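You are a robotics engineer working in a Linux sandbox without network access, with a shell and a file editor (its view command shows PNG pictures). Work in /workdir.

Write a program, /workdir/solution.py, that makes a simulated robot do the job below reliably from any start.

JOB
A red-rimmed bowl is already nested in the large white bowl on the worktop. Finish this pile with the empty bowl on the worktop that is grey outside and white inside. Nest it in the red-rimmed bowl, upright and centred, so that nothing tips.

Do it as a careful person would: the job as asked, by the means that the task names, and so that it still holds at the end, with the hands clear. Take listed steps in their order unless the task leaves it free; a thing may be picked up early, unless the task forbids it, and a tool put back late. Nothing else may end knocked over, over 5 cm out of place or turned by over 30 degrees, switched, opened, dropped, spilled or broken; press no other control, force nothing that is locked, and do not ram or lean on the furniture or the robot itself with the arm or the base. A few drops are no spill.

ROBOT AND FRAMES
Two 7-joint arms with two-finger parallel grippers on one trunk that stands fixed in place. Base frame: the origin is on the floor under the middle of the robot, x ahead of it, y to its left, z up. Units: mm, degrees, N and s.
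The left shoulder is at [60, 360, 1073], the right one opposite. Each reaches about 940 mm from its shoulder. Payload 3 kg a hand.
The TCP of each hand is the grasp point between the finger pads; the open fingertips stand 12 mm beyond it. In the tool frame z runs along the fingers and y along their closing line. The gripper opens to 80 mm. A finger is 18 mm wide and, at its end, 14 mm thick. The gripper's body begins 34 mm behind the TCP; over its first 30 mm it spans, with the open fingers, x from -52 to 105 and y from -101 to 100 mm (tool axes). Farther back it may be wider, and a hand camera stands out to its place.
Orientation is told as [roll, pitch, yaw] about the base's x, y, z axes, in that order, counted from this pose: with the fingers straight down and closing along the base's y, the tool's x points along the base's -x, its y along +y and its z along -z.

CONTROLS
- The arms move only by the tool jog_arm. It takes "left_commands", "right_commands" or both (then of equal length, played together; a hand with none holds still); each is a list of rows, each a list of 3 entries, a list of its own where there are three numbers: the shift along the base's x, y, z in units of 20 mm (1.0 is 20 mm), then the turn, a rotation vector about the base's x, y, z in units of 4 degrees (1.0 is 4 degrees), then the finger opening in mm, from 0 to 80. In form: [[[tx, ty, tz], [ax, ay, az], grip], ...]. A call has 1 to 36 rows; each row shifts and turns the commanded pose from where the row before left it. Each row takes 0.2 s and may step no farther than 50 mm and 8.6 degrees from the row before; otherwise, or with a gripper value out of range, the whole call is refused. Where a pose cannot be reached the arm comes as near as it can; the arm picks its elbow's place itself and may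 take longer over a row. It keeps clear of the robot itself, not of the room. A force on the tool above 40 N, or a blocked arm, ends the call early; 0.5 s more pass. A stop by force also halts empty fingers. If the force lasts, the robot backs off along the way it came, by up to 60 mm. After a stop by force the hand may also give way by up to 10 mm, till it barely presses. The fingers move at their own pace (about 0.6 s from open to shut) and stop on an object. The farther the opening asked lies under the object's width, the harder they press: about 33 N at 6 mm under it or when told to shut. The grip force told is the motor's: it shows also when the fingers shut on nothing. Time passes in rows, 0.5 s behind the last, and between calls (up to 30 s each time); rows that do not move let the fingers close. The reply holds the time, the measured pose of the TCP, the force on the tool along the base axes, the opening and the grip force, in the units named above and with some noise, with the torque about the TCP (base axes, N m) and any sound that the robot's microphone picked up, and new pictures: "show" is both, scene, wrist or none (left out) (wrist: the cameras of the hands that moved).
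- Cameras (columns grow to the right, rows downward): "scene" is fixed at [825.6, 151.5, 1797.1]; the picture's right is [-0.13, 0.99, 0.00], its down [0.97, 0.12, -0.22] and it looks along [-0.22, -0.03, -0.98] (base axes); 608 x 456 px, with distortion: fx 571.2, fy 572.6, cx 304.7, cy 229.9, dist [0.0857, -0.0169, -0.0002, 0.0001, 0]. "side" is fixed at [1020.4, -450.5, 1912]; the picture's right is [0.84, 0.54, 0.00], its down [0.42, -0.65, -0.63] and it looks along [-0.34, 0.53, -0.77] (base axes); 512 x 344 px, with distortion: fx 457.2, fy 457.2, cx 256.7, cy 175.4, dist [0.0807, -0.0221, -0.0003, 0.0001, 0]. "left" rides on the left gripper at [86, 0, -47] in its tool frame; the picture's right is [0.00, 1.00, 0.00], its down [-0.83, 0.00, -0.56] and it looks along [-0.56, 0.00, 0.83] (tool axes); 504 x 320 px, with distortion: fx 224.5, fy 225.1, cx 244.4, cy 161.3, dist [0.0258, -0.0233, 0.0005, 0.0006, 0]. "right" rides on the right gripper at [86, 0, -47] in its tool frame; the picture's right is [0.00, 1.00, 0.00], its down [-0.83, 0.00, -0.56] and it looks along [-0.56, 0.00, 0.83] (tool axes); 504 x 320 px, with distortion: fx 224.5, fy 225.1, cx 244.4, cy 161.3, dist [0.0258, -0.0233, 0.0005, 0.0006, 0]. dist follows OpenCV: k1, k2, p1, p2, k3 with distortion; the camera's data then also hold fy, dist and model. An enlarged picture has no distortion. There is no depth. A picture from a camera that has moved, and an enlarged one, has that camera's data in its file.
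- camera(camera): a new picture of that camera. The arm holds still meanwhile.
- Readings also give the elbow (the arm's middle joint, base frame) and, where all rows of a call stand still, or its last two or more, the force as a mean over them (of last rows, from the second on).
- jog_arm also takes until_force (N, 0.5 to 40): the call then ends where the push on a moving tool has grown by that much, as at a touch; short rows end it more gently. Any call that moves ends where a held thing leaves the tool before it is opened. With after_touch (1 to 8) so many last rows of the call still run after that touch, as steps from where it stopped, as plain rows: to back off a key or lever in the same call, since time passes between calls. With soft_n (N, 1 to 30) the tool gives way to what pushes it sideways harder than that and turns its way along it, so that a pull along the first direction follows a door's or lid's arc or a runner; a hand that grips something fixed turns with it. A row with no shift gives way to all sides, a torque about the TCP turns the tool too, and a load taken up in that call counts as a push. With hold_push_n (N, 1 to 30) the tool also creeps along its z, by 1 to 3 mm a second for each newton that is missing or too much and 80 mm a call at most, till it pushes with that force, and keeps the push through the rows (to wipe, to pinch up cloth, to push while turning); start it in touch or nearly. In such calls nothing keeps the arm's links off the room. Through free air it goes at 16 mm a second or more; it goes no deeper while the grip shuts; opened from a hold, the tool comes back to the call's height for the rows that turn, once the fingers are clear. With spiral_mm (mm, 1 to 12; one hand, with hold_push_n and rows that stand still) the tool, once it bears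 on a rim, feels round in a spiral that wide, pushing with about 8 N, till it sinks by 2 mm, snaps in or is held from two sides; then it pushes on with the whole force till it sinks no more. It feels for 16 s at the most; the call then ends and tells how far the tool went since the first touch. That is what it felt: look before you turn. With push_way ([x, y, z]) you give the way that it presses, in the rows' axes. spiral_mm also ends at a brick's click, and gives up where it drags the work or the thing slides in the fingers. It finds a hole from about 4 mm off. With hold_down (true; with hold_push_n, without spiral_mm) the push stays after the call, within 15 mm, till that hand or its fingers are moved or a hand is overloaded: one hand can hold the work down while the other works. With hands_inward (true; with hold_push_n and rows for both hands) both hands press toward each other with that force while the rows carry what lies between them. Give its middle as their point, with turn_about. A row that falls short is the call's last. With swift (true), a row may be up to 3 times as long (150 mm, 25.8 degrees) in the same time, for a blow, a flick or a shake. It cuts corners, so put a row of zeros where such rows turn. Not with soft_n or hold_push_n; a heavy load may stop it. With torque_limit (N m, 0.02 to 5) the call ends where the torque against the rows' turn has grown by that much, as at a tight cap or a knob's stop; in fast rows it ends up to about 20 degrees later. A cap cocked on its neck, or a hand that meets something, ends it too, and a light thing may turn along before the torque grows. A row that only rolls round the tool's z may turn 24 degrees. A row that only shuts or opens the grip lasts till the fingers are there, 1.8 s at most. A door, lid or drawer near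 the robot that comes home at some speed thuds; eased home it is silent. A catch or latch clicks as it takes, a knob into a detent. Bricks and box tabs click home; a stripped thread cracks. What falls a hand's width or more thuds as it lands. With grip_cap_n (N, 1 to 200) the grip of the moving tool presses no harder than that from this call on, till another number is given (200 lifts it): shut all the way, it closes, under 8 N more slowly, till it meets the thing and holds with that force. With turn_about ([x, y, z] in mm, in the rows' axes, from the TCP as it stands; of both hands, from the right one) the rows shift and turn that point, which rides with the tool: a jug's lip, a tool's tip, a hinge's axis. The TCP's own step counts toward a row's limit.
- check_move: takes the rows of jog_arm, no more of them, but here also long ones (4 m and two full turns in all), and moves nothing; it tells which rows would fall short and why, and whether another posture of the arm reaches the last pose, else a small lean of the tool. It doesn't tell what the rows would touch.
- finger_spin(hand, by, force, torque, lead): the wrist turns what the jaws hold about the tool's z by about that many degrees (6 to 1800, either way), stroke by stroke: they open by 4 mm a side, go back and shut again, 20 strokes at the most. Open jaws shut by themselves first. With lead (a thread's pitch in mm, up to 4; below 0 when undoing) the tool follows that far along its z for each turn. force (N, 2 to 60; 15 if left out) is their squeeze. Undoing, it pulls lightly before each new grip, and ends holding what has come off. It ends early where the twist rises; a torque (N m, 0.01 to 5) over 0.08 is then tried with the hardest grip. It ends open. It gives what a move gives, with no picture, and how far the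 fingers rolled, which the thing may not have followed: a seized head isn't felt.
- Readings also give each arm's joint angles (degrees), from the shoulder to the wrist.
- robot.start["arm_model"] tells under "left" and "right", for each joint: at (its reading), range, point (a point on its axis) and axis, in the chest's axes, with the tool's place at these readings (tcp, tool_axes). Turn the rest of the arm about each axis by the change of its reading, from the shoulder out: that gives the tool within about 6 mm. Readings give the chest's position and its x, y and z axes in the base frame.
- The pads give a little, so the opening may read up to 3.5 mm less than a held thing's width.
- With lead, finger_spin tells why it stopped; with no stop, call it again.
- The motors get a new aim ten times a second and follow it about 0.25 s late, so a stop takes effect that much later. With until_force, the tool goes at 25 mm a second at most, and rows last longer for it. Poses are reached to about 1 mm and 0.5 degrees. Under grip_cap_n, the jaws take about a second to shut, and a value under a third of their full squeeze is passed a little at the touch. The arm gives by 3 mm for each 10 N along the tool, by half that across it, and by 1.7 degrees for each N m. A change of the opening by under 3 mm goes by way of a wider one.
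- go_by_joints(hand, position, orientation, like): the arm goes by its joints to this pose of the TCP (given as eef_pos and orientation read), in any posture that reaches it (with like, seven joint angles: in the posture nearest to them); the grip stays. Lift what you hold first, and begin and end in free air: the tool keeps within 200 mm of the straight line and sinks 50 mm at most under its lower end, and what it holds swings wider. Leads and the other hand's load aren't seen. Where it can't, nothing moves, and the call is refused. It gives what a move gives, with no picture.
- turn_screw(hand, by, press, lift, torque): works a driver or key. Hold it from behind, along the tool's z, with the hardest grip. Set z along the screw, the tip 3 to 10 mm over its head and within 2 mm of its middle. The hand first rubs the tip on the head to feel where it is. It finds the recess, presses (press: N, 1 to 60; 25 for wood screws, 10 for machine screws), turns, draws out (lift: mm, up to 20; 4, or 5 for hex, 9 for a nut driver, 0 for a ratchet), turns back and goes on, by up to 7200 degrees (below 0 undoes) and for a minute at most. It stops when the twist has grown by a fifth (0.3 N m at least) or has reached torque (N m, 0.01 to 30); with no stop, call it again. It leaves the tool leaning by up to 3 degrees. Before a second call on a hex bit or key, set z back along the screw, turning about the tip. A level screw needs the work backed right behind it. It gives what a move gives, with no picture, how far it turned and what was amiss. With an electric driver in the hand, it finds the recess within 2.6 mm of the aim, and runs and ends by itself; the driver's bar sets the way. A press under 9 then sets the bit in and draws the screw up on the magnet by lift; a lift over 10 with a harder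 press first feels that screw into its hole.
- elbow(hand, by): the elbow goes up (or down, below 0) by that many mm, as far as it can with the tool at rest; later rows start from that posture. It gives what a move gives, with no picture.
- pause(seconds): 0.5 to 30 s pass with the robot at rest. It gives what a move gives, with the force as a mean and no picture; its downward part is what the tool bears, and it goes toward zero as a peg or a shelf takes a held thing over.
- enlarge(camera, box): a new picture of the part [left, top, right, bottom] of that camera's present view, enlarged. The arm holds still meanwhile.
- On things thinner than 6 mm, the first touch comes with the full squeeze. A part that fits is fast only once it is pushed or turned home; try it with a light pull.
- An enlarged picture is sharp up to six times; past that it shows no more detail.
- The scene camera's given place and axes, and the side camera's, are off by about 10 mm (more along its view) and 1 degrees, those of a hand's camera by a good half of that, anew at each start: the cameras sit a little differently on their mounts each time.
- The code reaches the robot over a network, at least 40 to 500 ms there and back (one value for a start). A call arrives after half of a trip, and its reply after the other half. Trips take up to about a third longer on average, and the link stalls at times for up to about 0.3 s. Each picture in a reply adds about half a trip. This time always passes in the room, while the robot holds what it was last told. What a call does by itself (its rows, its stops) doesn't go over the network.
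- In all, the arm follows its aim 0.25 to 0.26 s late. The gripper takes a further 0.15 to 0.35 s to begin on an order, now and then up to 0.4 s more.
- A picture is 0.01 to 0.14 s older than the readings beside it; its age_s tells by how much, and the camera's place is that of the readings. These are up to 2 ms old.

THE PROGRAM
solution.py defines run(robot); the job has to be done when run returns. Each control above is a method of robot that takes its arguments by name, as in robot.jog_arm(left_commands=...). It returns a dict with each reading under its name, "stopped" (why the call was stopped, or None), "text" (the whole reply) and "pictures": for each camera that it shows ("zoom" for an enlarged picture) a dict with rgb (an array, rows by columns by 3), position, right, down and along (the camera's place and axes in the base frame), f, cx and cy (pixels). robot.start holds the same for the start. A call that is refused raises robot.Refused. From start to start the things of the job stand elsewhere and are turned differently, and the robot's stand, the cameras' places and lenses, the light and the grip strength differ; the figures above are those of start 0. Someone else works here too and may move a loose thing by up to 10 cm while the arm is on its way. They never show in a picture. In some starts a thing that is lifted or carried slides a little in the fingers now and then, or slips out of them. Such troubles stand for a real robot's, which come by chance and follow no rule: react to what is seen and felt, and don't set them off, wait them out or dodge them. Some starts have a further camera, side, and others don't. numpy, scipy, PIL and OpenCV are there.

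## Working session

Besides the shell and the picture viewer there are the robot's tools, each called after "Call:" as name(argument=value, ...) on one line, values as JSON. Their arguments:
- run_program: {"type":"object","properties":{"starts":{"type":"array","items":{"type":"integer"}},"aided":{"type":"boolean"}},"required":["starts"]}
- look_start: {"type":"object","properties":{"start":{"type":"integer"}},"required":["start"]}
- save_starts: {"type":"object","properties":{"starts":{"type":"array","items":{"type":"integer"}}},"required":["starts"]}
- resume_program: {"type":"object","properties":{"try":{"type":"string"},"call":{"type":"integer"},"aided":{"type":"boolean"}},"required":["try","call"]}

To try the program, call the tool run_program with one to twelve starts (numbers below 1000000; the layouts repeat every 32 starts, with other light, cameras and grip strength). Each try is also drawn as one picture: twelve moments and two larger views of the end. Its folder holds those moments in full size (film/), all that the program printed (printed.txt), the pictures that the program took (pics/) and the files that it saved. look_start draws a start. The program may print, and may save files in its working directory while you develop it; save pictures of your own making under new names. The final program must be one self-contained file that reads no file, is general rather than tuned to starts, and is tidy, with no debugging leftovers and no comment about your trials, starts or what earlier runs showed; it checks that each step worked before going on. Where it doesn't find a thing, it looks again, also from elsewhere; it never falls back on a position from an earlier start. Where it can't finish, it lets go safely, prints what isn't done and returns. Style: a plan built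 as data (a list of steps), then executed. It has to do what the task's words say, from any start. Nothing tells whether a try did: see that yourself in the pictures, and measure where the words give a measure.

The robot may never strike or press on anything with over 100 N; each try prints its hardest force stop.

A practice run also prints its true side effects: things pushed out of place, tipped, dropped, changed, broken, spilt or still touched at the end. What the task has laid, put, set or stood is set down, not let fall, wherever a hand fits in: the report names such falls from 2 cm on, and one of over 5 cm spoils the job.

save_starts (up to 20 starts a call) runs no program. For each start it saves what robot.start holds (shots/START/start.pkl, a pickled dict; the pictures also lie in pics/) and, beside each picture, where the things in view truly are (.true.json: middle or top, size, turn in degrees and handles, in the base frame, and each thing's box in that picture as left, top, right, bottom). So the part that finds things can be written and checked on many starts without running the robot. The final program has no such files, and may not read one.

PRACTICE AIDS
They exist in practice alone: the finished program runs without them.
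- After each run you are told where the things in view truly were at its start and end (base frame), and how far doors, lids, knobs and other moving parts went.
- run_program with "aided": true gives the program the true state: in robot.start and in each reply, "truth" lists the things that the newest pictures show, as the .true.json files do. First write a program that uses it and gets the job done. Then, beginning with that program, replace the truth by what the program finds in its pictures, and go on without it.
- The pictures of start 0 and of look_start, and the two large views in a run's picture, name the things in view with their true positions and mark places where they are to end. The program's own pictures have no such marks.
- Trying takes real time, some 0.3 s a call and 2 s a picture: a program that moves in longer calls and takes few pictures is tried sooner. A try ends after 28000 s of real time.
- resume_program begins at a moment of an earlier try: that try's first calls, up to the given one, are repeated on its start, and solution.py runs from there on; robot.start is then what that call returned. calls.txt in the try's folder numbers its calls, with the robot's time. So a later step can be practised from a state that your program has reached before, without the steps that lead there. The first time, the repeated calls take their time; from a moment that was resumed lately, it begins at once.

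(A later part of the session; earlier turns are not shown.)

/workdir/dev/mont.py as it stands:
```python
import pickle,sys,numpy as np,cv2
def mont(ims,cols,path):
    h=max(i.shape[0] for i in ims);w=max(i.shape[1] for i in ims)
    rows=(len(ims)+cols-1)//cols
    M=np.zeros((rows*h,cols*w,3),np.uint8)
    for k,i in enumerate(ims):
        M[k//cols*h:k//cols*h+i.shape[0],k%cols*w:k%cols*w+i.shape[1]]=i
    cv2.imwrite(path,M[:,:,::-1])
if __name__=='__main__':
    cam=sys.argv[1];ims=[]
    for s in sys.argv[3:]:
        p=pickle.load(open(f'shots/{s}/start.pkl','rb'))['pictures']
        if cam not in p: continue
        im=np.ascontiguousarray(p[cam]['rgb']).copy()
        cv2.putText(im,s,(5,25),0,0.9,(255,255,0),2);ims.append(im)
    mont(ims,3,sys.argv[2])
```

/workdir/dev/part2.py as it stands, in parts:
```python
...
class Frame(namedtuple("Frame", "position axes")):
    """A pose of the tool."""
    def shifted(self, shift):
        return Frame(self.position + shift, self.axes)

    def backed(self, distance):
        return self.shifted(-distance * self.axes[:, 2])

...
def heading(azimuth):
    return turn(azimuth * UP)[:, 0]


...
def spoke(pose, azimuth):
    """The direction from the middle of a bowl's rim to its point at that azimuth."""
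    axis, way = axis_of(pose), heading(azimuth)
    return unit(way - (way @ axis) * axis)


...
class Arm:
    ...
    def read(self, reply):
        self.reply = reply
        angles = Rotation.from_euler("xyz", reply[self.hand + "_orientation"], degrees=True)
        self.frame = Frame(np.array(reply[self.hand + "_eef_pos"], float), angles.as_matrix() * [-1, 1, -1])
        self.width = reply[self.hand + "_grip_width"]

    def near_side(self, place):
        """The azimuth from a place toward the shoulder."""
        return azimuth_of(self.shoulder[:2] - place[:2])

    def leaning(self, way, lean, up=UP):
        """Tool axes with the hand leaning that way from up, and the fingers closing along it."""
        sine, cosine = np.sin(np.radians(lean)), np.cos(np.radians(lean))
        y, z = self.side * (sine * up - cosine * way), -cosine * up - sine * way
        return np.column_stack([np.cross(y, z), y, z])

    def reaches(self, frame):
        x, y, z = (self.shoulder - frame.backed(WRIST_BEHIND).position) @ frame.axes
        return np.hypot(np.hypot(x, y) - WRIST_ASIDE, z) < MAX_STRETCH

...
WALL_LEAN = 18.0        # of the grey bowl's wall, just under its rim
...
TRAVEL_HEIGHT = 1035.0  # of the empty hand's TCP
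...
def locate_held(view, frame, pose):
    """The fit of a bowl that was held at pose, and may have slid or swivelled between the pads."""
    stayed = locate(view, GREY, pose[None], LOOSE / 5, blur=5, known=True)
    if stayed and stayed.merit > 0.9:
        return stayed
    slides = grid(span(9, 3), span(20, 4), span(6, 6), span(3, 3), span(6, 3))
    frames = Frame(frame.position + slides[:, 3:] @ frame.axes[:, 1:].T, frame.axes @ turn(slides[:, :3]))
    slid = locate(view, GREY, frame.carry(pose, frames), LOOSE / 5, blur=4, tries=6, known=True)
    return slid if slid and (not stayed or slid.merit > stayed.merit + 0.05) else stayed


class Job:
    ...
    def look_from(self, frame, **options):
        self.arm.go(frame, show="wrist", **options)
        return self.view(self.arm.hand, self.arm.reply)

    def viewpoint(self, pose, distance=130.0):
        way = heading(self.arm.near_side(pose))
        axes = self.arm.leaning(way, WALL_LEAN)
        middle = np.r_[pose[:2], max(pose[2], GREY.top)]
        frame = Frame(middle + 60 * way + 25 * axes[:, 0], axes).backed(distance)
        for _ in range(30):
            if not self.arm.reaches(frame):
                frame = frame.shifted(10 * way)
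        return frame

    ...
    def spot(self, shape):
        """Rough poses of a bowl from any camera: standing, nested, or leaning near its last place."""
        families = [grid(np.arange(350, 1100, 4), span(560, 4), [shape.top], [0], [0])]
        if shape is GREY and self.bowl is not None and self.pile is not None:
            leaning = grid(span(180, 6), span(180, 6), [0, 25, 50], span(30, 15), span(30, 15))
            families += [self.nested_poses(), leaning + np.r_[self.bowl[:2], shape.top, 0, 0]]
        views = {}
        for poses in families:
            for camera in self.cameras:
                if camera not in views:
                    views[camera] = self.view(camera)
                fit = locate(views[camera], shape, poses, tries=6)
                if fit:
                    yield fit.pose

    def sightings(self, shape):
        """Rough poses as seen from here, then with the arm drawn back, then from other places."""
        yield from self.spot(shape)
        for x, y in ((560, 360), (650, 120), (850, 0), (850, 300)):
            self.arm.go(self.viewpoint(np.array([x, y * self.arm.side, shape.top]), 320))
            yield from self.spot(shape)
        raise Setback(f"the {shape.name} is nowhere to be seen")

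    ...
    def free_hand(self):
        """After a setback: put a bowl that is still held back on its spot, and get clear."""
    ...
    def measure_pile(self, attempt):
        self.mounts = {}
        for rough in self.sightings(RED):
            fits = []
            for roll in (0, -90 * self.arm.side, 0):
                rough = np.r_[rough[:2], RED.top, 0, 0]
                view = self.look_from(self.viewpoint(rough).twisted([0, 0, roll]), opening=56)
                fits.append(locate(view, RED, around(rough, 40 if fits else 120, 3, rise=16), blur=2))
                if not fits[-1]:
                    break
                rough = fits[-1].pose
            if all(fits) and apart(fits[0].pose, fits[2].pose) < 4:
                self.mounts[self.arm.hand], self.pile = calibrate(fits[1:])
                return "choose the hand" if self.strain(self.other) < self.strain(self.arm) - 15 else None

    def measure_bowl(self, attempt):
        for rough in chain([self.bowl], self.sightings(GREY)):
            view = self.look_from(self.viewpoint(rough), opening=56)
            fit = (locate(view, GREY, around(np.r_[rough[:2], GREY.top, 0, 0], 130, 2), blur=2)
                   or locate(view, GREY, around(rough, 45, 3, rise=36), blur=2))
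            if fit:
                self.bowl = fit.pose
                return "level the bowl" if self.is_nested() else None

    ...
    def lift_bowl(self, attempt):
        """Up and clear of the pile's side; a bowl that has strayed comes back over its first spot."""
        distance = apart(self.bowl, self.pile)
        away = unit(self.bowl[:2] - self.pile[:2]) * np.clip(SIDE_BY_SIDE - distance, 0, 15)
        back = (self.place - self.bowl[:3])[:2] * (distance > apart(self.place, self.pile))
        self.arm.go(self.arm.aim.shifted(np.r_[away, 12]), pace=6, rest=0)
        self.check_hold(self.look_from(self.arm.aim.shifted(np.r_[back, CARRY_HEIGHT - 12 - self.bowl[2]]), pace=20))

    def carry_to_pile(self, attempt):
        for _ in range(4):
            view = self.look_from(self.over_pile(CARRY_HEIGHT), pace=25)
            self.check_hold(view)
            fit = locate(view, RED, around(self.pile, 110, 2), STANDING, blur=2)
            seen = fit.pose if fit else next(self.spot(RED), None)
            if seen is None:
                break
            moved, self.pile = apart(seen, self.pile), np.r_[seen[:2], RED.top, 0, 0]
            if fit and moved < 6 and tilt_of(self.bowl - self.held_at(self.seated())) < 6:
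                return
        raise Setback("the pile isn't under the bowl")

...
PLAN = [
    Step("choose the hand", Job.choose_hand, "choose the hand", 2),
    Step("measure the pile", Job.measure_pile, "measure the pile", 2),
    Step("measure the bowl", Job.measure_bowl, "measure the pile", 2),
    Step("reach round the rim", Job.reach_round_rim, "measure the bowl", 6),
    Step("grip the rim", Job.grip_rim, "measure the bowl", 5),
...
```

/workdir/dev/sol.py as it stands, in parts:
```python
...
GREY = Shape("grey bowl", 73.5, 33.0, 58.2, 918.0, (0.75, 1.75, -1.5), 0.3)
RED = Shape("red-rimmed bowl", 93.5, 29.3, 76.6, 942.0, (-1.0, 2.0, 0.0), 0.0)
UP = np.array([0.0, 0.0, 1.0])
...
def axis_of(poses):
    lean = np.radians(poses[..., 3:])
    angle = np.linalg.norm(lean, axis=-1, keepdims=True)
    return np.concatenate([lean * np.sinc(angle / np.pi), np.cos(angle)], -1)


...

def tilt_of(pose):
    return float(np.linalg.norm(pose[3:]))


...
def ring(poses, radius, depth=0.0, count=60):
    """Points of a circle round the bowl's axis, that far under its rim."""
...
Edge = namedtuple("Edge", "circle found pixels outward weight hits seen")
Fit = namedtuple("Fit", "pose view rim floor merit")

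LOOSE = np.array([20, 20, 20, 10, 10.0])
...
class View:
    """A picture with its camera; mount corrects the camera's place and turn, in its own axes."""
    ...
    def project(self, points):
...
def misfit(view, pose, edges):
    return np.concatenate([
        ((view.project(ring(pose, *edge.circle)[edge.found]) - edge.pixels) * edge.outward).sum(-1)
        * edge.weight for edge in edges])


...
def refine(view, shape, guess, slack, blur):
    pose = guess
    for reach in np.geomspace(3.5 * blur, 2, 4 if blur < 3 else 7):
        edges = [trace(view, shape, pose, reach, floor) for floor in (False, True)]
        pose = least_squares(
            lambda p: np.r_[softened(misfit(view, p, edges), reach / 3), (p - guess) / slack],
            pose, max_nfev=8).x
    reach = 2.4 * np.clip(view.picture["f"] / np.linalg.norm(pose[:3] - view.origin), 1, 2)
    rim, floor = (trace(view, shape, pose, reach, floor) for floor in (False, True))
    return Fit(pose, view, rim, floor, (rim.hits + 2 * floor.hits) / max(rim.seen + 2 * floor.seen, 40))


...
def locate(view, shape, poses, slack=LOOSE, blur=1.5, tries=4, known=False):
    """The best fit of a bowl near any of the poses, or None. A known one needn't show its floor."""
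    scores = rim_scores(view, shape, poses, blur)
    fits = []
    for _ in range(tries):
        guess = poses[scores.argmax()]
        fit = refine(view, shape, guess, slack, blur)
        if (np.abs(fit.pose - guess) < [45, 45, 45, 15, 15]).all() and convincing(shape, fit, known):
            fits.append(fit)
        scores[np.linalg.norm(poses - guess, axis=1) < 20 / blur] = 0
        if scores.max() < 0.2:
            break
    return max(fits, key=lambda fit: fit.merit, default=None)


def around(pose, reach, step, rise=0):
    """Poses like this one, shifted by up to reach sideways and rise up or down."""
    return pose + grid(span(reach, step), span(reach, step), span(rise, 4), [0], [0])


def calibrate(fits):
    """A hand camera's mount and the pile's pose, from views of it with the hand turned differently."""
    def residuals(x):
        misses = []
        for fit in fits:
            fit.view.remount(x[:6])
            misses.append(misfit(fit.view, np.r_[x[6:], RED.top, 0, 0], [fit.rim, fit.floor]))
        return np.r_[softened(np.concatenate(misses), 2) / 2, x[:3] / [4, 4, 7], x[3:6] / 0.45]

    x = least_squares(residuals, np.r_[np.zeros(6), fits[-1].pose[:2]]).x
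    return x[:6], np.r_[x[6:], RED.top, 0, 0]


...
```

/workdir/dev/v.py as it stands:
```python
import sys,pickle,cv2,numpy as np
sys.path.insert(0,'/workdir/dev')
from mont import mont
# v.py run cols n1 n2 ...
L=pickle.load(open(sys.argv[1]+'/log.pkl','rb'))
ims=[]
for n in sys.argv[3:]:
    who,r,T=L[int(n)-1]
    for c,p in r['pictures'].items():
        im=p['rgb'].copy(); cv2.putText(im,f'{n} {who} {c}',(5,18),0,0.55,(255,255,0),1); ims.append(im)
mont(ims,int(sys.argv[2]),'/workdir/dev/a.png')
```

```bash
cd /workdir && for r in runs/010_start0 runs/007_start67 runs/007_start71 runs/008_start0; do echo == $r; grep -E -A1 "^[0-9]+ (grip_rim|lift_bowl|carry|pre)" $r/log.txt | grep -v "^--" | cut -c1-200; done; grep -l "held thing left" runs/*/printed.txt
```

```text
== runs/010_start0
10 grip_rim t37 [659.0 350.8 914.1] [  17.7    0.0 -113.4] F [0.2 0.1 0.2] w 4.2  | [724.0, 321.0, 884.0] 0 [834.0, 57.0, 865.0] 0
      see grey 1 [724.0 322.0 917.7  -0.5   0.1] 1.00 73/73 15/15
11 lift_bowl t39 [659.5 351.3 926.1] [  17.6   -0.1 -113.5] F [-0.8  0.2 -4.1] w 4.2  | [724.0, 322.0, 895.0] 0 [834.0, 57.0, 865.0] 0
12 lift_bowl t42 [ 658.9  350.7 1031.3] [  17.9    0.1 -113.5] F [ 0.2  0.2 -3.6] w 3.8  | [724.0, 321.0, 999.0] 2 [834.0, 57.0, 865.0] 0
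      see grey 1 [ 722.8  320.8 1032.0   -1.7   -0.7] 0.82 66/87 16/16
13 pre<act t46 [ 698.5  230.4 1033.8] [  17.7   -1.7 -100.7] F [-0.1 -0.3 -3.2] w 3.8  | [768.0, 215.0, 1001.0] 0 [834.0, 57.0, 865.0] 0
14 pre<act t49 [ 698.7  229.4 1033.4] [  17.4   -1.7 -100.3] F [-0.0  0.0 -0.9] w 9.5  | [758.0, 211.0, 884.0] 0 [834.0, 57.0, 865.0] 0
15 pre<act t51 [ 698.7  229.4 1033.4] [  17.4   -1.7 -100.3] F [ 0.1 -0.1  0.0] w 0.0  | [758.0, 211.0, 884.0] 0 [834.0, 57.0, 865.0] 0
16 carry_to_pile<act t54 [ 751.2   91.4 1035.1] [  17.5   -1.6 -110.0] F [-0.2 -0.2 -0.0] w 0.0  | [758.0, 211.0, 884.0] 0 [834.0, 57.0, 865.0] 0
17 spot<sightings camera {'camera': 'scene'}
26 grip_rim t88 [707.7 261.6 914.7] [  17.7    0.1 -132.2] F [ 0.3 -0.2  0.0] w 3.2  | [758.0, 211.0, 884.0] 0 [834.0, 57.0, 865.0] 0
      see grey 1 [758.5 211.9 917.5  -0.3   0.4] 0.97 73/76 15/15
27 lift_bowl t91 [700.2 274.6 925.7] [  17.7    0.2 -132.2] F [-0.3 -0.2 -3.3] w 3.2  | [751.0, 224.0, 895.0] 0 [834.0, 57.0, 865.0] 0
28 lift_bowl t94 [ 700.9  274.3 1031.7] [  17.9    0.0 -132.2] F [-0.1  0.1  0.4] w 0.3  the held thing left the t | [674.0, 305.0, 887.0] 6 [834.0, 57.0, 865.0] 0
29 measure_bowl t97 [ 665.7  256.8 1041.8] [  17.9   -0.1 -102.1] F [-0.0 -0.3  0.0] w 56.2  | [675.0, 300.0, 884.0] 0 [834.0, 57.0, 865.0] 0
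32 grip_rim t108 [606.2 318.6 913.7] [  17.9   -0.1 -105.4] F [0.5 0.4 0.3] w 4.2  | [675.0, 299.0, 884.0] 1 [834.0, 57.0, 865.0] 0
      see grey 1 [674.0 299.3 918.1  -1.1  -0.3] 0.98 71/73 15/15
33 lift_bowl t111 [606.0 319.2 926.2] [  17.9    0.3 -105.5] F [-0.3 -0.3 -1.7] w 4.2  | [674.0, 299.0, 896.0] 1 [834.0, 57.0, 865.0] 0
34 lift_bowl t114 [ 655.9  341.2 1028.7] [  17.9   -0.1 -105.5] F [0.5 0.2 0.1] w 0.0 the held thing left the to | [650.0, 323.0, 885.0] 2 [834.0, 57.0, 865.0] 0
35 measure_bowl t117 [ 577.1  334.6 1041.5] [ 17.9   0.2 -96.0] F [0.2 0.2 0.2] w 56.3  | [649.0, 324.0, 884.0] 0 [834.0, 57.0, 865.0] 0
38 grip_rim t128 [596.7 374.1 914.8] [  18.0    0.3 -133.5] F [ 0.2 -0.8  0.5] w 4.5  | [649.0, 325.0, 884.0] 1 [834.0, 57.0, 865.0] 0
      see grey 1 [649.5 326.1 917.9  -0.5   0.9] 0.91 65/75 17/17
39 lift_bowl t131 [596.2 373.6 925.9] [  17.5   -0.1 -133.4] F [0.1 0.2 0.1] w 4.4  | [650.0, 326.0, 888.0] 2 [834.0, 57.0, 865.0] 0
40 lift_bowl t135 [ 671.6  370.4 1030.8] [  18.0    0.0 -133.5] F [ 0.0 -0.0 -3.3] w 4.4  | [725.0, 322.0, 993.0] 2 [834.0, 57.0, 865.0] 0
      see grey 1 [ 725.7  323.0 1027.3    1.1   -1.0] 0.80 75/102 18/18
41 carry_to_pile<act t140 [ 749.0   92.1 1035.7] [  19.6    0.1 -113.7] F [ 0.4 -0.3 -3.3] w 4.4  | [817.0, 64.0, 1000.0] 0 [834.0, 57.0, 865.0] 0
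      see grey 1 [ 816.7   65.5 1034.0   -0.4    0.1] 0.91 89/101 18/18
== runs/007_start67
10 grip_rim t33 [620.6 174.5 914.3] [  17.8    0.0 -108.3] F [0.3 0.2 0.1] w 3.1 
      see grey 1 [687.1 152.4 918.8  -0.6  -0.0] 0.98 0.75
11 lift_bowl t36 [619.6 174.3 926.9] [  18.2   -0.1 -108.4] F [ 0.4  0.3 -3.4] w 3.1 
12 lift_bowl t38 [ 621.0  174.5 1018.1] [  17.9    0.2 -108.4] F [-0.2 -0.1  0.3] w 0.0 the held thing left the to
13 rise<free_hand t40 [ 609.0  178.9 1055.8] [  17.9    0.2 -108.4] F [-0.1  0.6 -1.3] w 0.0 
18 grip_rim t54 [606.9 197.6 914.6] [  18.2   -0.1 -123.4] F [-0.1 -0.5  0.3] w 3.6 
      see grey 1 None
19 lift_bowl t57 [607.8 198.4 926.5] [  17.7   -0.1 -123.4] F [ 1.1 -0.4 -3.2] w 3.6 
20 lift_bowl t60 [ 606.3  198.4 1029.2] [  18.1   -0.2 -123.4] F [-0.1  0.2 -3.2] w 3.6 
      see grey 1 [ 667.6  164.5 1033.3    0.6    1.2] 0.89 0.95
21 carry_to_pile t63 [ 786.4   57.8 1030.0] [  18.0    1.2 -117.1] F [ 0.2  0.0 -3.5] w 3.6 
      see grey 1 [ 851.1   30.4 1034.0   -0.1    0.1] 0.91 1.00
== runs/007_start71
10 grip_rim t32 [560.4 238.0 913.3] [  17.7   -0.1 -103.6] F [-0.3  0.7  0.2] w 3.1 
      see grey 1 [628.1 219.4 918.0  -1.1   0.6] 0.62 1.00
11 lift_bowl t34 [560.2 237.8 925.4] [  18.1   -0.1 -103.7] F [ 0.3 -0.8 -2.6] w 3.1 
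12 lift_bowl t37 [ 559.9  237.3 1024.1] [  17.9   -0.1 -103.7] F [-0.5  0.9  0.0] w 0.0 the held thing left the to
13 rise<free_hand t39 [ 547.8  240.9 1062.1] [  17.9   -0.1 -103.7] F [ 1.0 -1.3 -0.7] w 0.0 
18 grip_rim t52 [527.3 264.9 914.0] [  17.9    0.0 -118.8] F [-0.5 -0.4 -0.1] w 3.9 
      see grey 1 [590.8 231.2 917.9   0.0   0.6] 0.66 1.00
19 lift_bowl t54 [527.8 265.3 926.6] [  18.1    0.2 -118.8] F [ 0.1 -1.0 -3.6] w 3.9 
20 lift_bowl t57 [ 526.8  265.2 1031.5] [  17.9    0.1 -118.7] F [-0.6 -0.6  0.2] w 0.0  the held thing left the t
21 measure_bowl t59 [ 499.5  278.9 1041.6] [  18.0   -0.1 -103.7] F [-0.4  0.1  0.2] w 56.2 
24 grip_rim t69 [461.5 259.2 913.5] [ 17.8   0.2 -86.3] F [0.3 0.3 0.1] w 4.7 
      see grey 1 [532.5 263.7 918.5  -0.3   0.3] 0.87 1.00
25 lift_bowl t71 [460.8 259.2 925.6] [ 18.0  -0.1 -86.3] F [ 0.0 -0.3 -3.7] w 4.7 
26 lift_bowl t73 [ 461.6  259.4 1030.0] [ 17.9  -0.1 -86.3] F [-0.4 -0.2 -3.2] w 4.6 
      see grey 1 [ 532.9  264.4 1032.2   -0.1    1.6] 0.90 1.00
27 carry_to_pile t78 [ 783.6  119.6 1031.3] [  17.7    1.5 -108.6] F [ 0.2 -0.1 -3.2] w 3.4 
      see grey 1 [ 853.1   98.3 1029.9    1.1    1.5] 0.72 1.00
50 grip_rim t155 [481.2 310.2 913.6] [  17.8    0.2 -131.3] F [0.4 0.1 0.1] w 4.5 
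      see grey 1 [533.5 261.6 918.5  -0.3   0.2] 0.84 0.95
51 lift_bowl t158 [480.9 310.2 925.9] [  17.7    0.1 -131.4] F [ 0.4  0.3 -2.5] w 4.5 
52 lift_bowl t160 [ 481.0  309.7 1030.5] [  17.7    0.1 -131.4] F [-0.1 -0.2 -3.3] w 4.5 
      see grey 1 [ 533.0  261.1 1035.2    0.2   -0.1] 0.79 0.95
53 carry_to_pile t165 [ 784.9  120.0 1031.1] [  18.0    0.2 -106.7] F [-0.0  0.0 -3.0] w 4.5 
      see grey 1 [ 852.3   96.9 1035.4   -0.4   -0.2] 0.78 0.95
== runs/008_start0
10 grip_rim t36 [659.7 350.9 913.6] [  17.8    0.1 -113.5] F [ 0.2 -0.4  0.1] w 4.3  | [724.0, 321.0, 884.0] 0 [834.0, 57.0, 865.0] 0
      see grey 1 [724.4 322.1 917.6  -0.6   0.2] 0.67 0.75
11 lift_bowl t39 [659.9 350.8 925.5] [  17.5    0.1 -113.4] F [-0.9  0.1 -4.2] w 4.3  | [724.0, 321.0, 896.0] 0 [834.0, 57.0, 865.0] 0
12 lift_bowl t42 [ 663.0  343.2 1014.7] [  17.8    0.2 -113.5] F [ 0.2  0.1 -3.7] w 4.3  | [728.0, 314.0, 985.0] 0 [834.0, 57.0, 865.0] 0
      see grey 1 [ 724.4  320.7 1035.3   -2.7    9.5] 0.89 0.22
13 pre<act t46 [ 704.1  228.1 1021.1] [  11.4    8.1 -103.3] F [ 0.1 -0.3 -0.2] w 0.0 the held thing left the to | [675.0, 254.0, 887.0] 5 [834.0, 57.0, 865.0] 0
14 rise<free_hand t48 [ 695.7  225.4 1059.5] [  11.4    8.1 -103.3] F [-0.6  0.1  0.2] w 0.0  | [672.0, 254.0, 884.0] 0 [834.0, 57.0, 865.0] 0
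23 grip_rim t80 [618.2 302.0 915.0] [  17.9    0.0 -129.6] F [-0.1 -0.2  0.1] w 3.2  | [674.0, 257.0, 885.0] 2 [834.0, 57.0, 865.0] 0
      see grey 1 None
24 lift_bowl t83 [617.4 301.7 927.1] [  17.8   -0.1 -129.6] F [ 0.8  0.2 -3.8] w 3.2  | [673.0, 257.0, 896.0] 2 [834.0, 57.0, 865.0] 0
25 lift_bowl t86 [ 617.7  301.9 1010.7] [  18.1    0.0 -129.7] F [ 0.2  0.0 -3.2] w 3.2  | [674.0, 257.0, 980.0] 2 [834.0, 57.0, 865.0] 0
      see grey 1 [ 669.3  268.9 1036.4    4.4   14.5] 0.90 0.30
40 grip_rim t135 [665.2 362.8 912.2] [  17.4    0.2 -101.8] F [ 0.3 -0.7  1.1] w 4.2  | [735.0, 350.0, 884.0] 1 [834.0, 57.0, 865.0] 0
      see grey 1 [734.4 350.8 918.0  -0.4   0.7] 0.70 0.80
41 lift_bowl t138 [664.8 362.0 924.0] [  16.5    0.1 -101.7] F [-0.2 -0.7 -2.7] w 4.1  | [734.0, 349.0, 894.0] 1 [834.0, 57.0, 865.0] 0
42 lift_bowl t140 [ 654.5  334.4 1029.5] [  16.5    0.1 -101.7] F [-0.1  0.1 -3.1] w 4.1  | [723.0, 322.0, 1000.0] 2 [834.0, 57.0, 865.0] 0
      see grey 1 [ 723.9  323.1 1033.7    0.9    0.5] 0.86 0.80
43 carry_to_pile<act t145 [ 751.3   93.0 1027.6] [  16.2    0.8 -114.1] F [ 0.3 -0.0 -3.5] w 4.1  | [816.0, 66.0, 998.0] 2 [834.0, 57.0, 865.0] 0
      see grey 1 [ 816.2   66.8 1031.3    1.1   -0.5] 0.72 0.80
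runs/004_start12/printed.txt
runs/007_start67/printed.txt
runs/007_start71/printed.txt
runs/008_start0/printed.txt
runs/010_start0/printed.txt
runs/010_start2/printed.txt
```

```bash
cd /workdir && awk '/^60 /,/^68 /' runs/010_start2/log.txt | cut -c1-150; python dev/v.py runs/010_start2 3 61 66 62 38 39 37
```

```text
60 lift_bowl t193 [ 651.5  319.6 1030.0] [  18.1    0.2 -138.0] F [-0.2  0.1  0.3] w 0.1  the held thing left the t | [656.0, 334.0, 896.0] 26 [871.0,
61 measure_bowl t196 [ 604.7  310.2 1042.7] [ 18.2   0.0 -97.8] F [-0.3 -0.3 -0.2] w 56.0  | [656.0, 334.0, 896.0] 26 [871.0, 19.0, 865.0] 0
      see grey 17161 None
      see grey 18259 None
62 spot<sightings camera {'camera': 'scene'}
      see grey 52828 None
63 spot<sightings camera {'camera': 'left'}
      see grey 52828 None
64 spot<sightings camera {'camera': 'right'}
      see grey 52828 None
65 spot<sightings camera {'camera': 'side'}
      see grey 52828 None
      see grey 64827 None
      see grey 64827 None
      see grey 64827 None
      see grey 64827 None
      see grey 279075 [675.9 305.6 925.5  17.4 -16.8] 0.92 103/120 40/40
66 measure_bowl t210 [ 578.0  339.2 1048.6] [ 17.9   0.0 -95.1] F [-0.2  0.1  0.1] w 56.0  | [656.0, 334.0, 896.0] 26 [871.0, 19.0, 865.0] 0
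      see grey 17161 None
      see grey 18259 None
      see grey 279075 None
      see grey 279075 None
      see grey 279075 [653.0 328.4 934.5  18.4 -18.2] 0.90 97/112 26/27
67 measure_bowl t220 [ 555.0  359.3 1057.6] [ 18.0   0.0 -93.2] F [ 0.1 -0.2 -0.1] w 56.0  | [656.0, 334.0, 896.0] 26 [871.0, 19.0, 865.0] 0
      see grey 17161 None
      see grey 18259 None
68 sightings<measure_bowl t224 [ 401.1  385.3 1222.4] [ 18.0   0.1 -90.2] F [-0.0 -0.1  0.1] w 56.0  | [656.0, 334.0, 896.0] 26 [871.0, 19.0, 865.0] 0
```

View /workdir/dev/a.png

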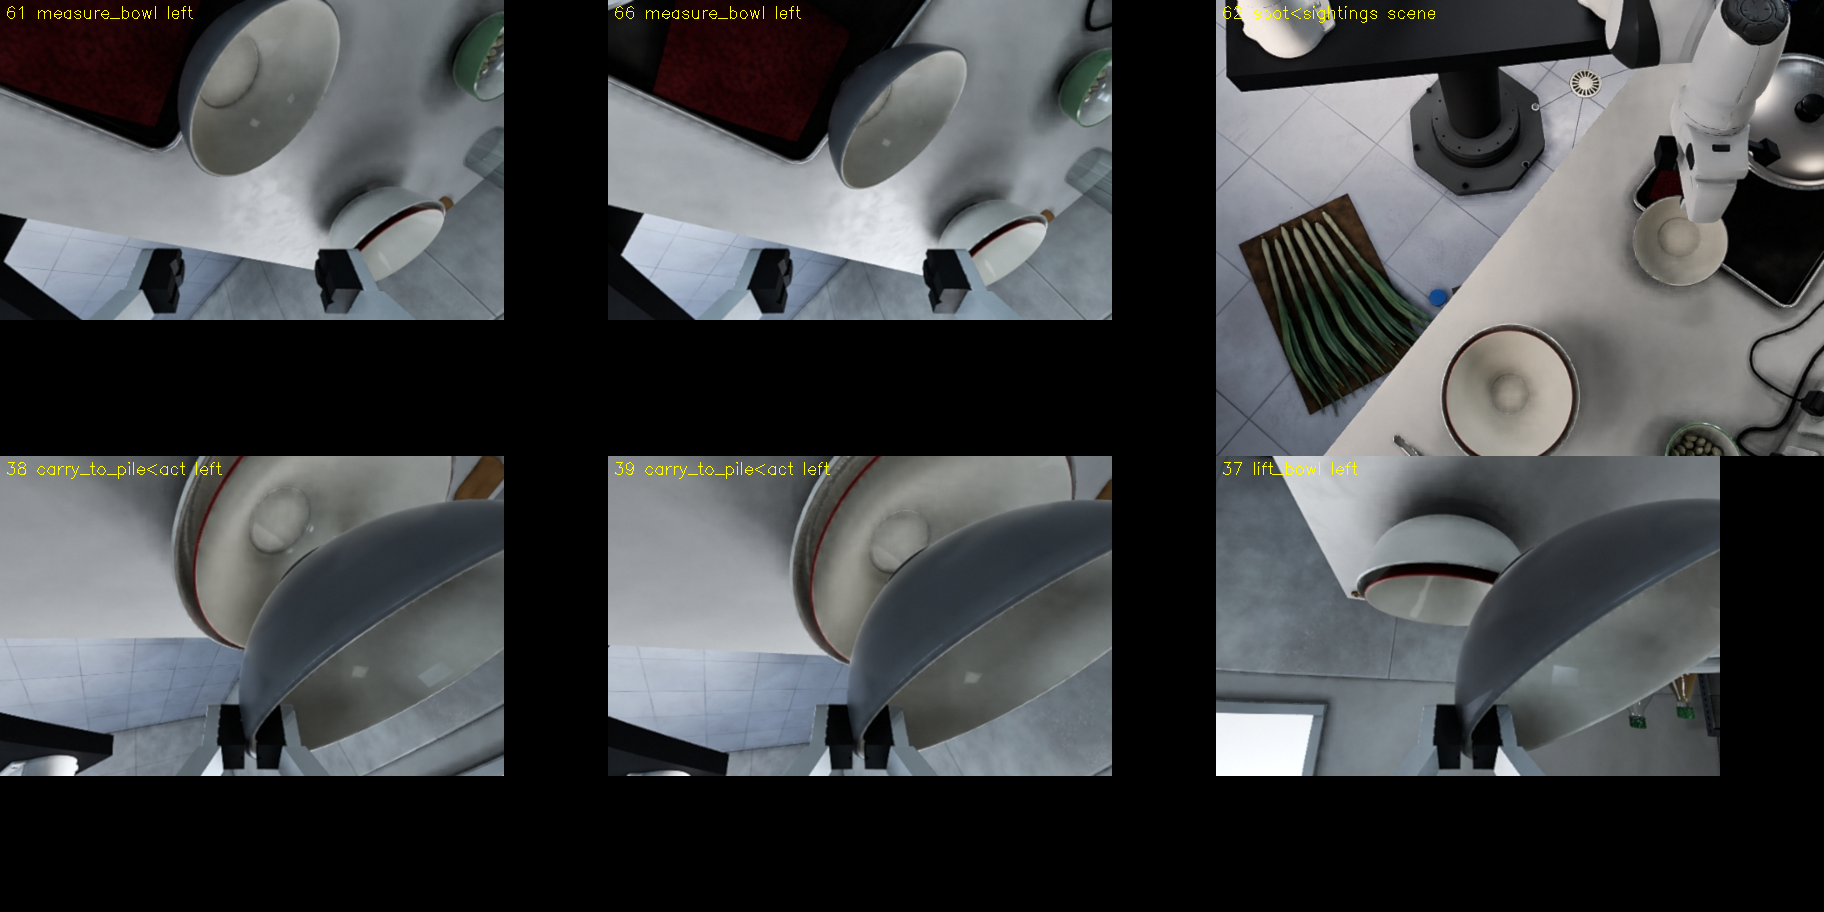

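```bash
cd /workdir && ls runs/008_start3; cat dev/hold.py dev/t13.py; python dev/hold.py runs/004_* runs/006_* runs/008_* runs/010_* 2>&1 | cut -c1-220
```

```text
calls.txt
film
film.png
log.pkl
log.txt
pics
printed.txt
solution.py
import sys,re
sys.path.insert(0,'/workdir/dev')
from part1 import *
def nums(s): return np.array([float(x) for x in s.split()])
for d in sys.argv[1:]:
    L=open(d+'/log.txt').read().splitlines(); out=[]
    for i,l in enumerate(L):
        m=re.search(r'^\d+ (grip_rim|lift_bowl|carry_to_pile|lower_bowl) t\d+ \[(.*?)\] \[(.*?)\].* w (\S+)',l)
        if not m: continue
        if 'left the' in l: out.append('OUT'); continue
        fs=[]
        for k in L[i+1:i+3]:
            if not k.startswith('      see grey'): break
            mm=re.search(r'\[(.*?)\] (\S+) (\S+)',k)
            if mm: fs.append((float(mm[2]),nums(mm[1]),mm[2]))
        if not fs: continue
        _,p,sh=max(fs,key=lambda f:f[0]); dep=(p[:3]-nums(m[2]))@axis_of(p)
        out.append(f"{m[1][:2]} d{dep:.0f} w{m[4]} t{tilt_of(p):.0f}"+(f" s{sh}" if float(sh)<0.8 else '')+',')
    print(d.split('/')[-1].replace('_start',':'),*out)
import sys,pickle,glob,re,time
sys.path.insert(0,'dev')
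from sol import *
from multiprocessing import Pool
np.set_printoptions(precision=2,suppress=True,linewidth=200,floatmode='fixed',sign=' ')
items=[]
for d in sorted(sum((glob.glob('runs/'+p) for p in sys.argv[1:]),[])):
    L=pickle.load(open(d+'/log.pkl','rb'))
    m=np.array([float(x) for x in re.search(r'mount \[(.*?)\]',open(d+'/log.txt').read())[1].split()])
    for i,(who,r,T) in enumerate(L):
        if not who.startswith(('grip_rim','lift_bowl','carry_to','lower_bowl')) or 'left' not in (r.get('pictures') or {}) or r['left_grip_width']<1.5: continue
        fr=Frame(np.array(r['left_eef_pos']),Rotation.from_euler('xyz',r['left_orientation'],degrees=True).as_matrix()*[-1,1,-1])
        items.append((f'{d[5:]}:{i+1}:{who}',r['pictures']['left'],m,fr,T.get('cereal bowl')))
def work(it):
    n,p,m,fr,T=it; rng=np.random.default_rng(sum(map(ord,n)))
    up=fr.axes@[0,np.sin(np.radians(18)),-np.cos(np.radians(18))]; way=-fr.axes@[0,np.cos(np.radians(18)),np.sin(np.radians(18))]
    nom=pose_of(fr.backed(4).position-72.5*way,up)
    s=rng.uniform(-1,1,5)*[3,8,3,2,3]
    g=fr.carry(nom,Frame(fr.position+fr.axes[:,1:]@s[3:],fr.axes@turn(s[:3])))
    f=locate_held(View(p,m),fr,g)
    if not f: print(n,'NONE'); return
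    c=f.pose[:3]-34*axis_of(f.pose)
    e=np.r_[c-T['centre'],tilt_of(f.pose)-T['tilt'],f.merit] if T else np.r_[0,0,0,max(tilt_of(f.pose)-1,0),f.merit]
    if np.abs(e[:3]).max()>3.5 or abs(e[3])>1.7 or f.merit<0.8: print(n,e,f.rim.hits,f.rim.seen,f.floor.hits,f.floor.seen)
    return e
with Pool(2) as pool: E=np.array([e for e in pool.map(work,items) if e is not None])
print(len(items),len(E),E.mean(0),E.std(0),np.percentile(E[:,4],[0,2,10,50]))
004:10
004:11
004:12
004:13
004:14
004:3
004:4
004:5
004:6
004:7
004:8
004:9
006:32 gr d4 w3.9 t1, li d4 w3.9 t1, ca d4 w3.9 t0, lo d4 w3.9 t0, lo d4 w3.9 t0,
006:33 gr d4 w3.6 t1, li d4 w3.6 t1, ca d4 w3.6 t0, lo d4 w3.6 t0, lo d4 w3.6 t0,
006:34 gr d5 w2.9 t1, li d2 w2.9 t1, ca d1 w2.9 t0, lo d2 w2.9 t0, lo d2 w3.1 t0,
006:35 gr d3 w3.2 t1, li d3 w3.2 t0, ca d3 w3.2 t0, lo d3 w3.2 t0, lo d3 w3.2 t0,
006:36 gr d3 w4.3 t1, li d3 w4.3 t1, ca d3 w4.3 t1, lo d3 w4.3 t0, lo d3 w4.3 t0,
006:37 gr d2 w4.2 t1, li d2 w4.2 t1, ca d2 w4.2 t0, lo d2 w4.2 t0, gr d2 w4.6 t1, li d2 w4.6 t0, ca d2 w4.6 t0, lo d3 w4.6 t0, lo d2 w4.6 t1,
006:38 gr d5 w4.1 t1 s0.78, li d5 w4.0 t0 s0.79, ca d4 w4.1 t0 s0.74, lo d4 w4.1 t0 s0.77, lo d5 w4.1 t0,
006:39 gr d5 w3.5 t0, li d5 w3.5 t0, ca d4 w3.5 t0, lo d4 w3.5 t0, lo d5 w3.5 t0,
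006:40 gr d6 w4.0 t0, li d5 w4.0 t1, ca d5 w4.0 t0, lo d6 w4.0 t0, lo d6 w4.0 t0,
006:41 gr d3 w4.9 t0, li d3 w4.9 t0, ca d3 w4.9 t0, lo d3 w4.9 t0, lo d3 w4.9 t0,
006:42 gr d4 w4.8 t1, li d3 w4.8 t0, ca d3 w4.8 t0, lo d3 w4.8 t0, lo d3 w4.8 t0,
006:43 gr d3 w4.7 t1 s0.79, li d3 w4.7 t1, ca d3 w4.7 t0, lo d3 w4.7 t0, lo d3 w4.7 t0,
008:0 gr d14 w4.3 t10, li d14 w4.3 t10, gr d18 w3.2 t15, li d29 w3.2 t19, gr d5 w4.2 t1 s0.70, li d5 w4.1 t1, lo d5 w4.1 t1 s0.72, lo d5 w3.7 t2 s0.74,
008:1 gr d5 w3.2 t1, li d6 w3.2 t1,
008:10 gr d3 w4.3 t0 s0.72, li d3 w4.3 t1 s0.64, ca d3 w4.3 t0 s0.73, gr d3 w4.3 t1 s0.73, li d-1 w4.2 t2 s0.74, ca d-2 w4.2 t0 s0.60,
008:2 gr d5 w3.6 t1, li d6 w3.3 t1,
008:3 gr d2 w3.2 t1, li d2 w3.2 t1,
008:4
008:5 gr d4 w3.6 t1, li d3 w3.6 t1, ca d4 w3.6 t1, lo d4 w3.6 t0, lo d4 w3.6 t0,
008:6 gr d4 w3.2 t1, li d4 w3.2 t0, lo d4 w3.3 t0, lo d4 w3.2 t0,
008:8 gr d3 w3.4 t1, li d3 w3.5 t1, ca d4 w3.5 t0, lo d4 w3.5 t0 s0.76, lo d3 w3.5 t0,
008:9 gr d3 w4.6 t0, li d2 w4.3 t2, ca d1 w4.3 t1, lo d1 w4.3 t0, lo d1 w4.3 t0,
010:0 gr d3 w4.2 t1, li d1 w3.8 t2, gr d2 w3.2 t0, OUT gr d3 w4.2 t1, OUT gr d2 w4.5 t1, li d-2 w4.4 t2, lo d-2 w4.4 t0, lo d-2 w4.3 t0,
010:2 gr d5 w3.6 t1, li d-0 w2.9 t1, gr d6 w4.6 t45, li d1 w4.6 t36, gr d3 w4.2 t1, OUT
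010:3 gr d2 w3.0 t1, li d2 w3.0 t1, gr d4 w2.9 t27, li d4 w2.9 t26, lo d4 w2.9 t0, lo d4 w2.9 t0,
010:4 gr d3 w4.6 t0, li d3 w4.6 t0, ca d4 w4.6 t10, lo d4 w4.6 t10, lo d4 w4.6 t10,
010:8 gr d5 w3.7 t0, li d5 w4.0 t1, ca d4 w4.0 t4, lo d4 w4.0 t4, lo d4 w4.0 t4,
010:9
```

```bash
cd /workdir && python - <<'E'
def edit(p,*pairs):
    s=open(p).read()
    for a,b in pairs:
        assert s.count(a)==1,(s.count(a),a); s=s.replace(a,b)
    open(p,'w').write(s)
edit('dev/part1.py',
('''Fit = namedtuple("Fit", "pose view rim floor merit")''',
 '''# merit: the share of the circles in view that lies on edges; support: the same as a count, less the gaps
Fit = namedtuple("Fit", "pose view rim floor merit support")'''),
('''    return Fit(pose, view, rim, floor, (rim.hits + 2 * floor.hits) / max(rim.seen + 2 * floor.seen, 40))''',
 '''    hits, seen = rim.hits + 2 * floor.hits, rim.seen + 2 * floor.seen
    return Fit(pose, view, rim, floor, hits / max(seen, 40), hits - (seen - hits))'''),
('''key=lambda fit: fit.merit''','''key=lambda fit: fit.support'''))
edit('dev/part2.py',
('''slid.merit > stayed.merit + 0.05''','''slid.support > stayed.support + 8'''),
('''        way = heading(self.arm.near_side(pose))
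        axes = self.arm.leaning(way, WALL_LEAN)
        middle = np.r_[pose[:2], max(pose[2], GREY.top)]
        frame = Frame(middle + 60 * way + 25 * axes[:, 0], axes).backed(distance)
        for _ in range(30):
            if not self.arm.reaches(frame):
                frame = frame.shifted(10 * way)
''','''        """A tool frame from which the hand's camera looks into a bowl; it follows half of its lean."""
        near = self.arm.near_side(pose)
        pose = np.r_[pose[:2], max(pose[2], GREY.top), pose[3:] / 2]
        way = spoke(pose, near)
        axes = self.arm.leaning(way, WALL_LEAN, axis_of(pose))
        frame = Frame(pose[:3] + 60 * way + 25 * axes[:, 0], axes).backed(distance)
        frame = frame.shifted(max(TRAVEL_HEIGHT - frame.position[2], 0) * UP)
        for _ in range(30):
            if not self.arm.reaches(frame):
                frame = frame.shifted(10 * heading(near))
'''),
('''        for rough in chain([self.bowl], self.sightings(GREY)):
            view = self.look_from(self.viewpoint(rough), opening=56)
            fit = (locate(view, GREY, around(np.r_[rough[:2], GREY.top, 0, 0], 130, 2), blur=2)
                   or locate(view, GREY, around(rough, 45, 3, rise=36), blur=2))
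''','''        for rough in chain([standing(GREY, self.bowl)], self.sightings(GREY)):
            view = self.look_from(self.viewpoint(rough), opening=56)
            fit = (locate(view, GREY, around(standing(GREY, rough), 130, 2), blur=2)
                   or locate(view, GREY, around(rough, 45, 3, rise=36), blur=2, known=tilt_of(rough) > 10))
'''),
('''rough = np.r_[rough[:2], RED.top, 0, 0]''','''rough = standing(RED, rough)'''),
('''np.r_[seen[:2], RED.top, 0, 0]''','''standing(RED, seen)'''),
('''leaning + np.r_[self.bowl[:2], shape.top, 0, 0]''','''standing(shape, self.bowl) + leaning'''))
edit('dev/part1.py',
('''def tilt_of(pose):''','''def standing(shape, place):
    return np.r_[place[:2], shape.top, 0, 0]


def tilt_of(pose):'''),
('''misfit(fit.view, np.r_[x[6:], RED.top, 0, 0],''','''misfit(fit.view, standing(RED, x[6:]),'''),
('''return x[:6], np.r_[x[6:], RED.top, 0, 0]''','''return x[:6], standing(RED, x[6:])'''))
E
cat dev/part1.py dev/part2.py > dev/sol.py; time python dev/t13.py '006_*' '008_*' '010_*' '007_start7*' '007_start67' '009_start0' 2>&1 | cut -c1-160; cat dev/t14.py; cat dev/t12.py
```

```text
010_start2:39:carry_to_pile<act [-0.67 -2.21 -0.50 -0.96  0.80] 66 83 0 0
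010_start2:40:carry_to_pile<act [-5.14 -4.66 10.63  8.83  0.84] 40 50 6 6
010_start2:38:carry_to_pile<act [-2.70 -1.45 11.59  7.68  0.92] 46 50 0 0
168 168 [ 0.07  0.08  0.29  0.13  0.97] [ 0.70  0.86  1.29  1.00  0.04] [ 0.80  0.86  0.91  0.98]
import sys,pickle,glob,re,time
sys.path.insert(0,'dev')
from sol import *
from multiprocessing import Pool
np.set_printoptions(precision=2,suppress=True,linewidth=200,floatmode='fixed',sign=' ')
items=[]
for d in sorted(sum((glob.glob('runs/'+p) for p in sys.argv[1:]),[])):
    L=pickle.load(open(d+'/log.pkl','rb'))
    m=np.array([float(x) for x in re.search(r'mount \[(.*?)\]',open(d+'/log.txt').read())[1].split()])
    for i,(who,r,T) in enumerate(L):
        if who.startswith(('measure_bowl','reach_round','inspect')) and 'left' in (r.get('pictures') or {}) and T and T['cereal bowl']['tilt']<45:
            items.append((f'{d[5:]}:{i+1}:{who}',r['pictures']['left'],m,r['left_eef_pos'][2],T))
def work(it):
    n,p,m,z,TT=it; T=TT['cereal bowl']; v=View(p,m); g=np.r_[T['centre'][:2],GREY.top,0,0]+[1,-1,0,0,0]
    if 'measure' in n: f=locate(v,GREY,around(g,130,2),blur=2); k=0
    elif 'insp' in n: f=locate(v,GREY,np.r_[TT['noodle bowl']['top'][:2],942,0,0]+grid(span(12, 4), span(12, 4), [0, 5, 10], span(40, 4), span(40, 4)),blur=2); k=3
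    elif z>940: f=locate(v,GREY,around(g,20,2),blur=2.5); k=1
    else: f=locate(v,GREY,around(g,6,2),LOOSE/5,blur=2.5,known=True); k=2
    if not f: print(n,'NONE'); return
    e=np.r_[f.pose[:3]-34*axis_of(f.pose)-T['centre'],tilt_of(f.pose)-T['tilt'],f.merit,f.floor.hits/max(f.floor.seen,20),k]
    if np.abs(e[:3]).max()>3.5 or abs(e[3])>1.7 or f.merit<0.8: print(n,e)
    return e
with Pool(2) as pool: EE=np.array([e for e in pool.map(work,items) if e is not None])
for k in range(4):
    E=EE[EE[:,6]==k]; print(k,len(E),E.mean(0)[:4],E.std(0)[:4],E[:,4:6].min(0))
# wide search false positives / misses with the present thresholds
exec(open('dev/t8.py').read().split('P=grid')[0].replace("00[45]","00[4568]"))
items=[i for i in items if i[0].startswith('shot') or any(k in i[0] for k in ('spot','vbowl','vpile','measure','over:scene','lift2'))]
P=grid(np.arange(350,1100,4),span(560,4),[GREY.top],[0],[0])
def work(it):
    n,p,tr=it; v=View(p)
    f=locate(v,GREY,P[np.linalg.norm(P[:,:2]-tr[:2],axis=1)>70],tries=6)
    if f and np.linalg.norm(f.pose[:2]-tr[:2])>40: print('FALSE',n,f.pose,f.merit,f.floor.hits/max(f.floor.seen,20))
    if n.endswith('scene') and (n.startswith('shot') or ':1:' in n) or 'vbowl' in n:
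        f=locate(v,GREY,P,tries=6)
        if not f: print('miss',n)
        else: return f.merit,f.floor.hits/max(f.floor.seen,20)
with Pool(2) as pool: R=np.array([r for r in pool.map(work,items) if r])
print(len(items),len(R),np.percentile(R,[0,5,50],axis=0))
real	0m33.000s
user	1m2.626s
sys	0m0.432s
```

```bash
cd /workdir && cat > dev/t17.py <<'E'
import sys,pickle,re
sys.path.insert(0,'dev')
from sol import *
from mont import mont
L=pickle.load(open('runs/010_start2/log.pkl','rb')); m=np.array([-2.8,-2.6,3.6,0.2,0.3,0.2])
who,r,T=L[37]; v=View(r['pictures']['left'],m); ims=[]
for g in ([853.4,24.0,1032.9,0.1,0.4],[850.9,28.7,1044.2,-1.8,7.5]):
    f=refine(v,GREY,np.array(g),LOOSE/5,1.0); print(f.pose,f.merit,f.support)
    im=cv2.resize(r['pictures']['left']['rgb'],None,fx=2,fy=2)
    for p in v.project(ring(f.pose,73.5,0,120)): cv2.circle(im,tuple((p*2).astype(int).tolist()),2,(255,0,0),-1)
    for p in f.rim.pixels: cv2.circle(im,tuple((p*2).astype(int).tolist()),2,(0,255,0),-1)
    ims.append(im)
mont(ims,2,'/workdir/dev/a.png')
E
python dev/t17.py
```

```text
[8.53408426e+02 2.38548297e+01 1.03290093e+03 8.14608986e-02
 4.06033618e-01] 0.8674698795180723 61
[ 851.7778176    30.94363193 1044.60728953   -2.2302505     7.05238134] 0.88 38
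```

View /workdir/dev/a.png

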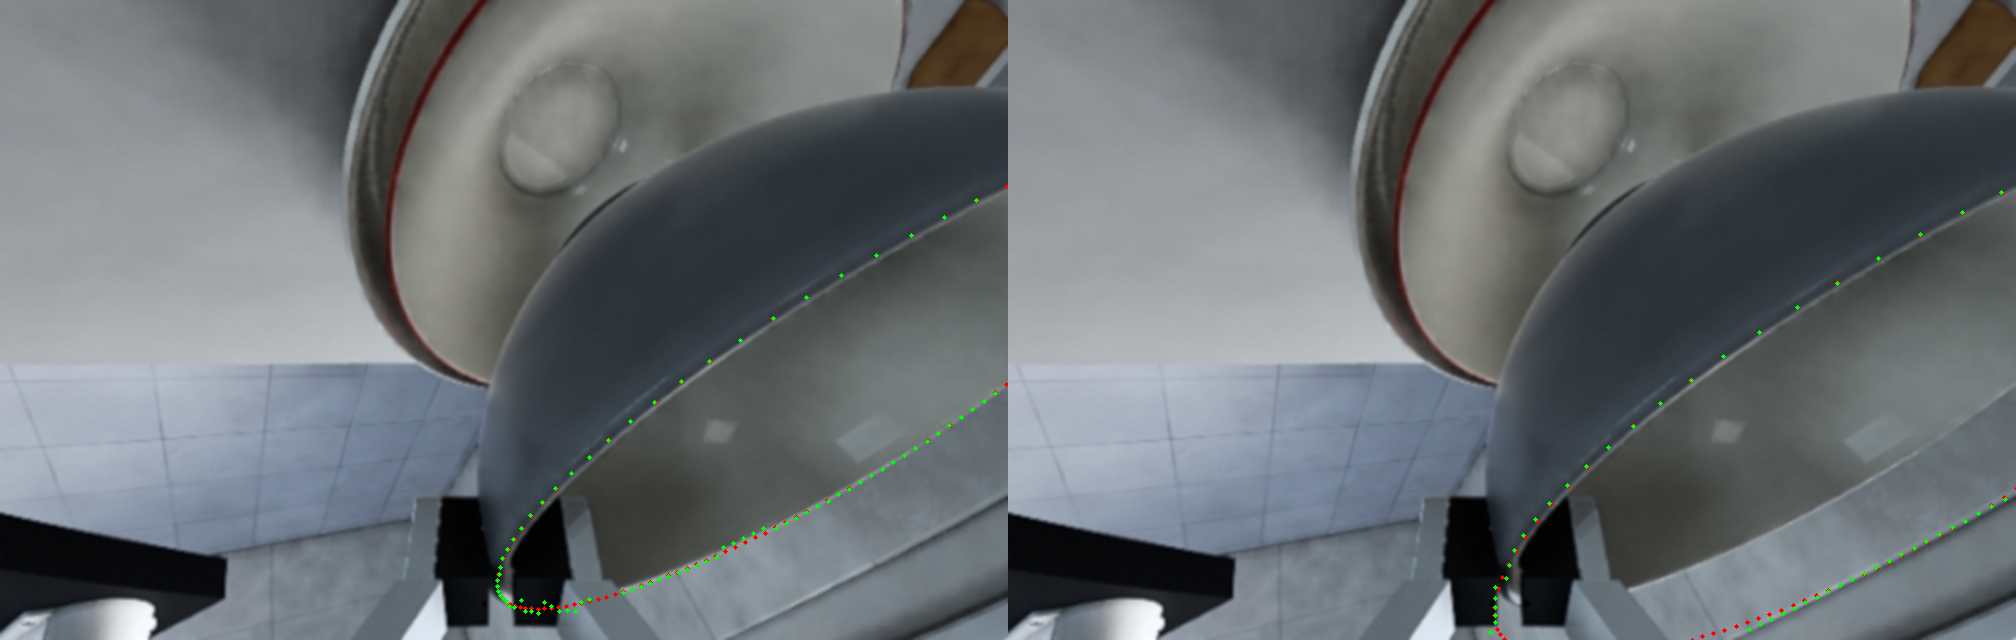

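```bash
cd /workdir && sed -i 's/LOOSE \/ 5, blur=4, tries=6, known=True/LOOSE \/ 5, blur=4, tries=12, known=True/' dev/part2.py && cat dev/part1.py dev/part2.py > dev/sol.py; time python dev/t13.py '006_*' '008_*' '010_*' '007_start7*' '007_start67' '009_start0' 2>&1 | cut -c1-160
cat > dev/mkcycle.py <<'E'
import sys
src=''.join(open('/workdir/dev/'+n).read() for n in ('part1.py','part2.py','hook.py'))
src+=f'''
_run2=run
def run(robot):
    global PINCH_DEPTH
    PINCH_DEPTH={sys.argv[1]}; n=[0]; out=[]
    def lift(job,a):
        n[0]+=1
        d0=(job.bowl[:3]-job.arm.frame.position)@axis_of(job.bowl)
        try: job.lift_bowl(a)
        except Setback:
            out.append('OUT'); raise
        d1=(job.bowl[:3]-job.arm.frame.position)@axis_of(job.bowl)
        out.append('%.0f>%.0f'%(d0,d1))
        if n[0]<{sys.argv[2]}:
            job.free_hand(); return 'measure the bowl'
    PLAN[5]=PLAN[5]._replace(action=lift)
    _run2(robot); print(out)
'''
open('/workdir/solution.py','w').write(src)
E
python dev/mkcycle.py 4.0 5
```

```text
010_start2:40:carry_to_pile<act [-5.14 -4.66 10.63  8.83  0.84] 40 50 6 6
168 168 [ 0.08  0.12  0.23  0.09  0.97] [ 0.73  0.84  0.93  0.81  0.04] [ 0.84  0.86  0.91  0.98]
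real	0m52.041s
user	1m39.087s
sys	0m0.372s
```

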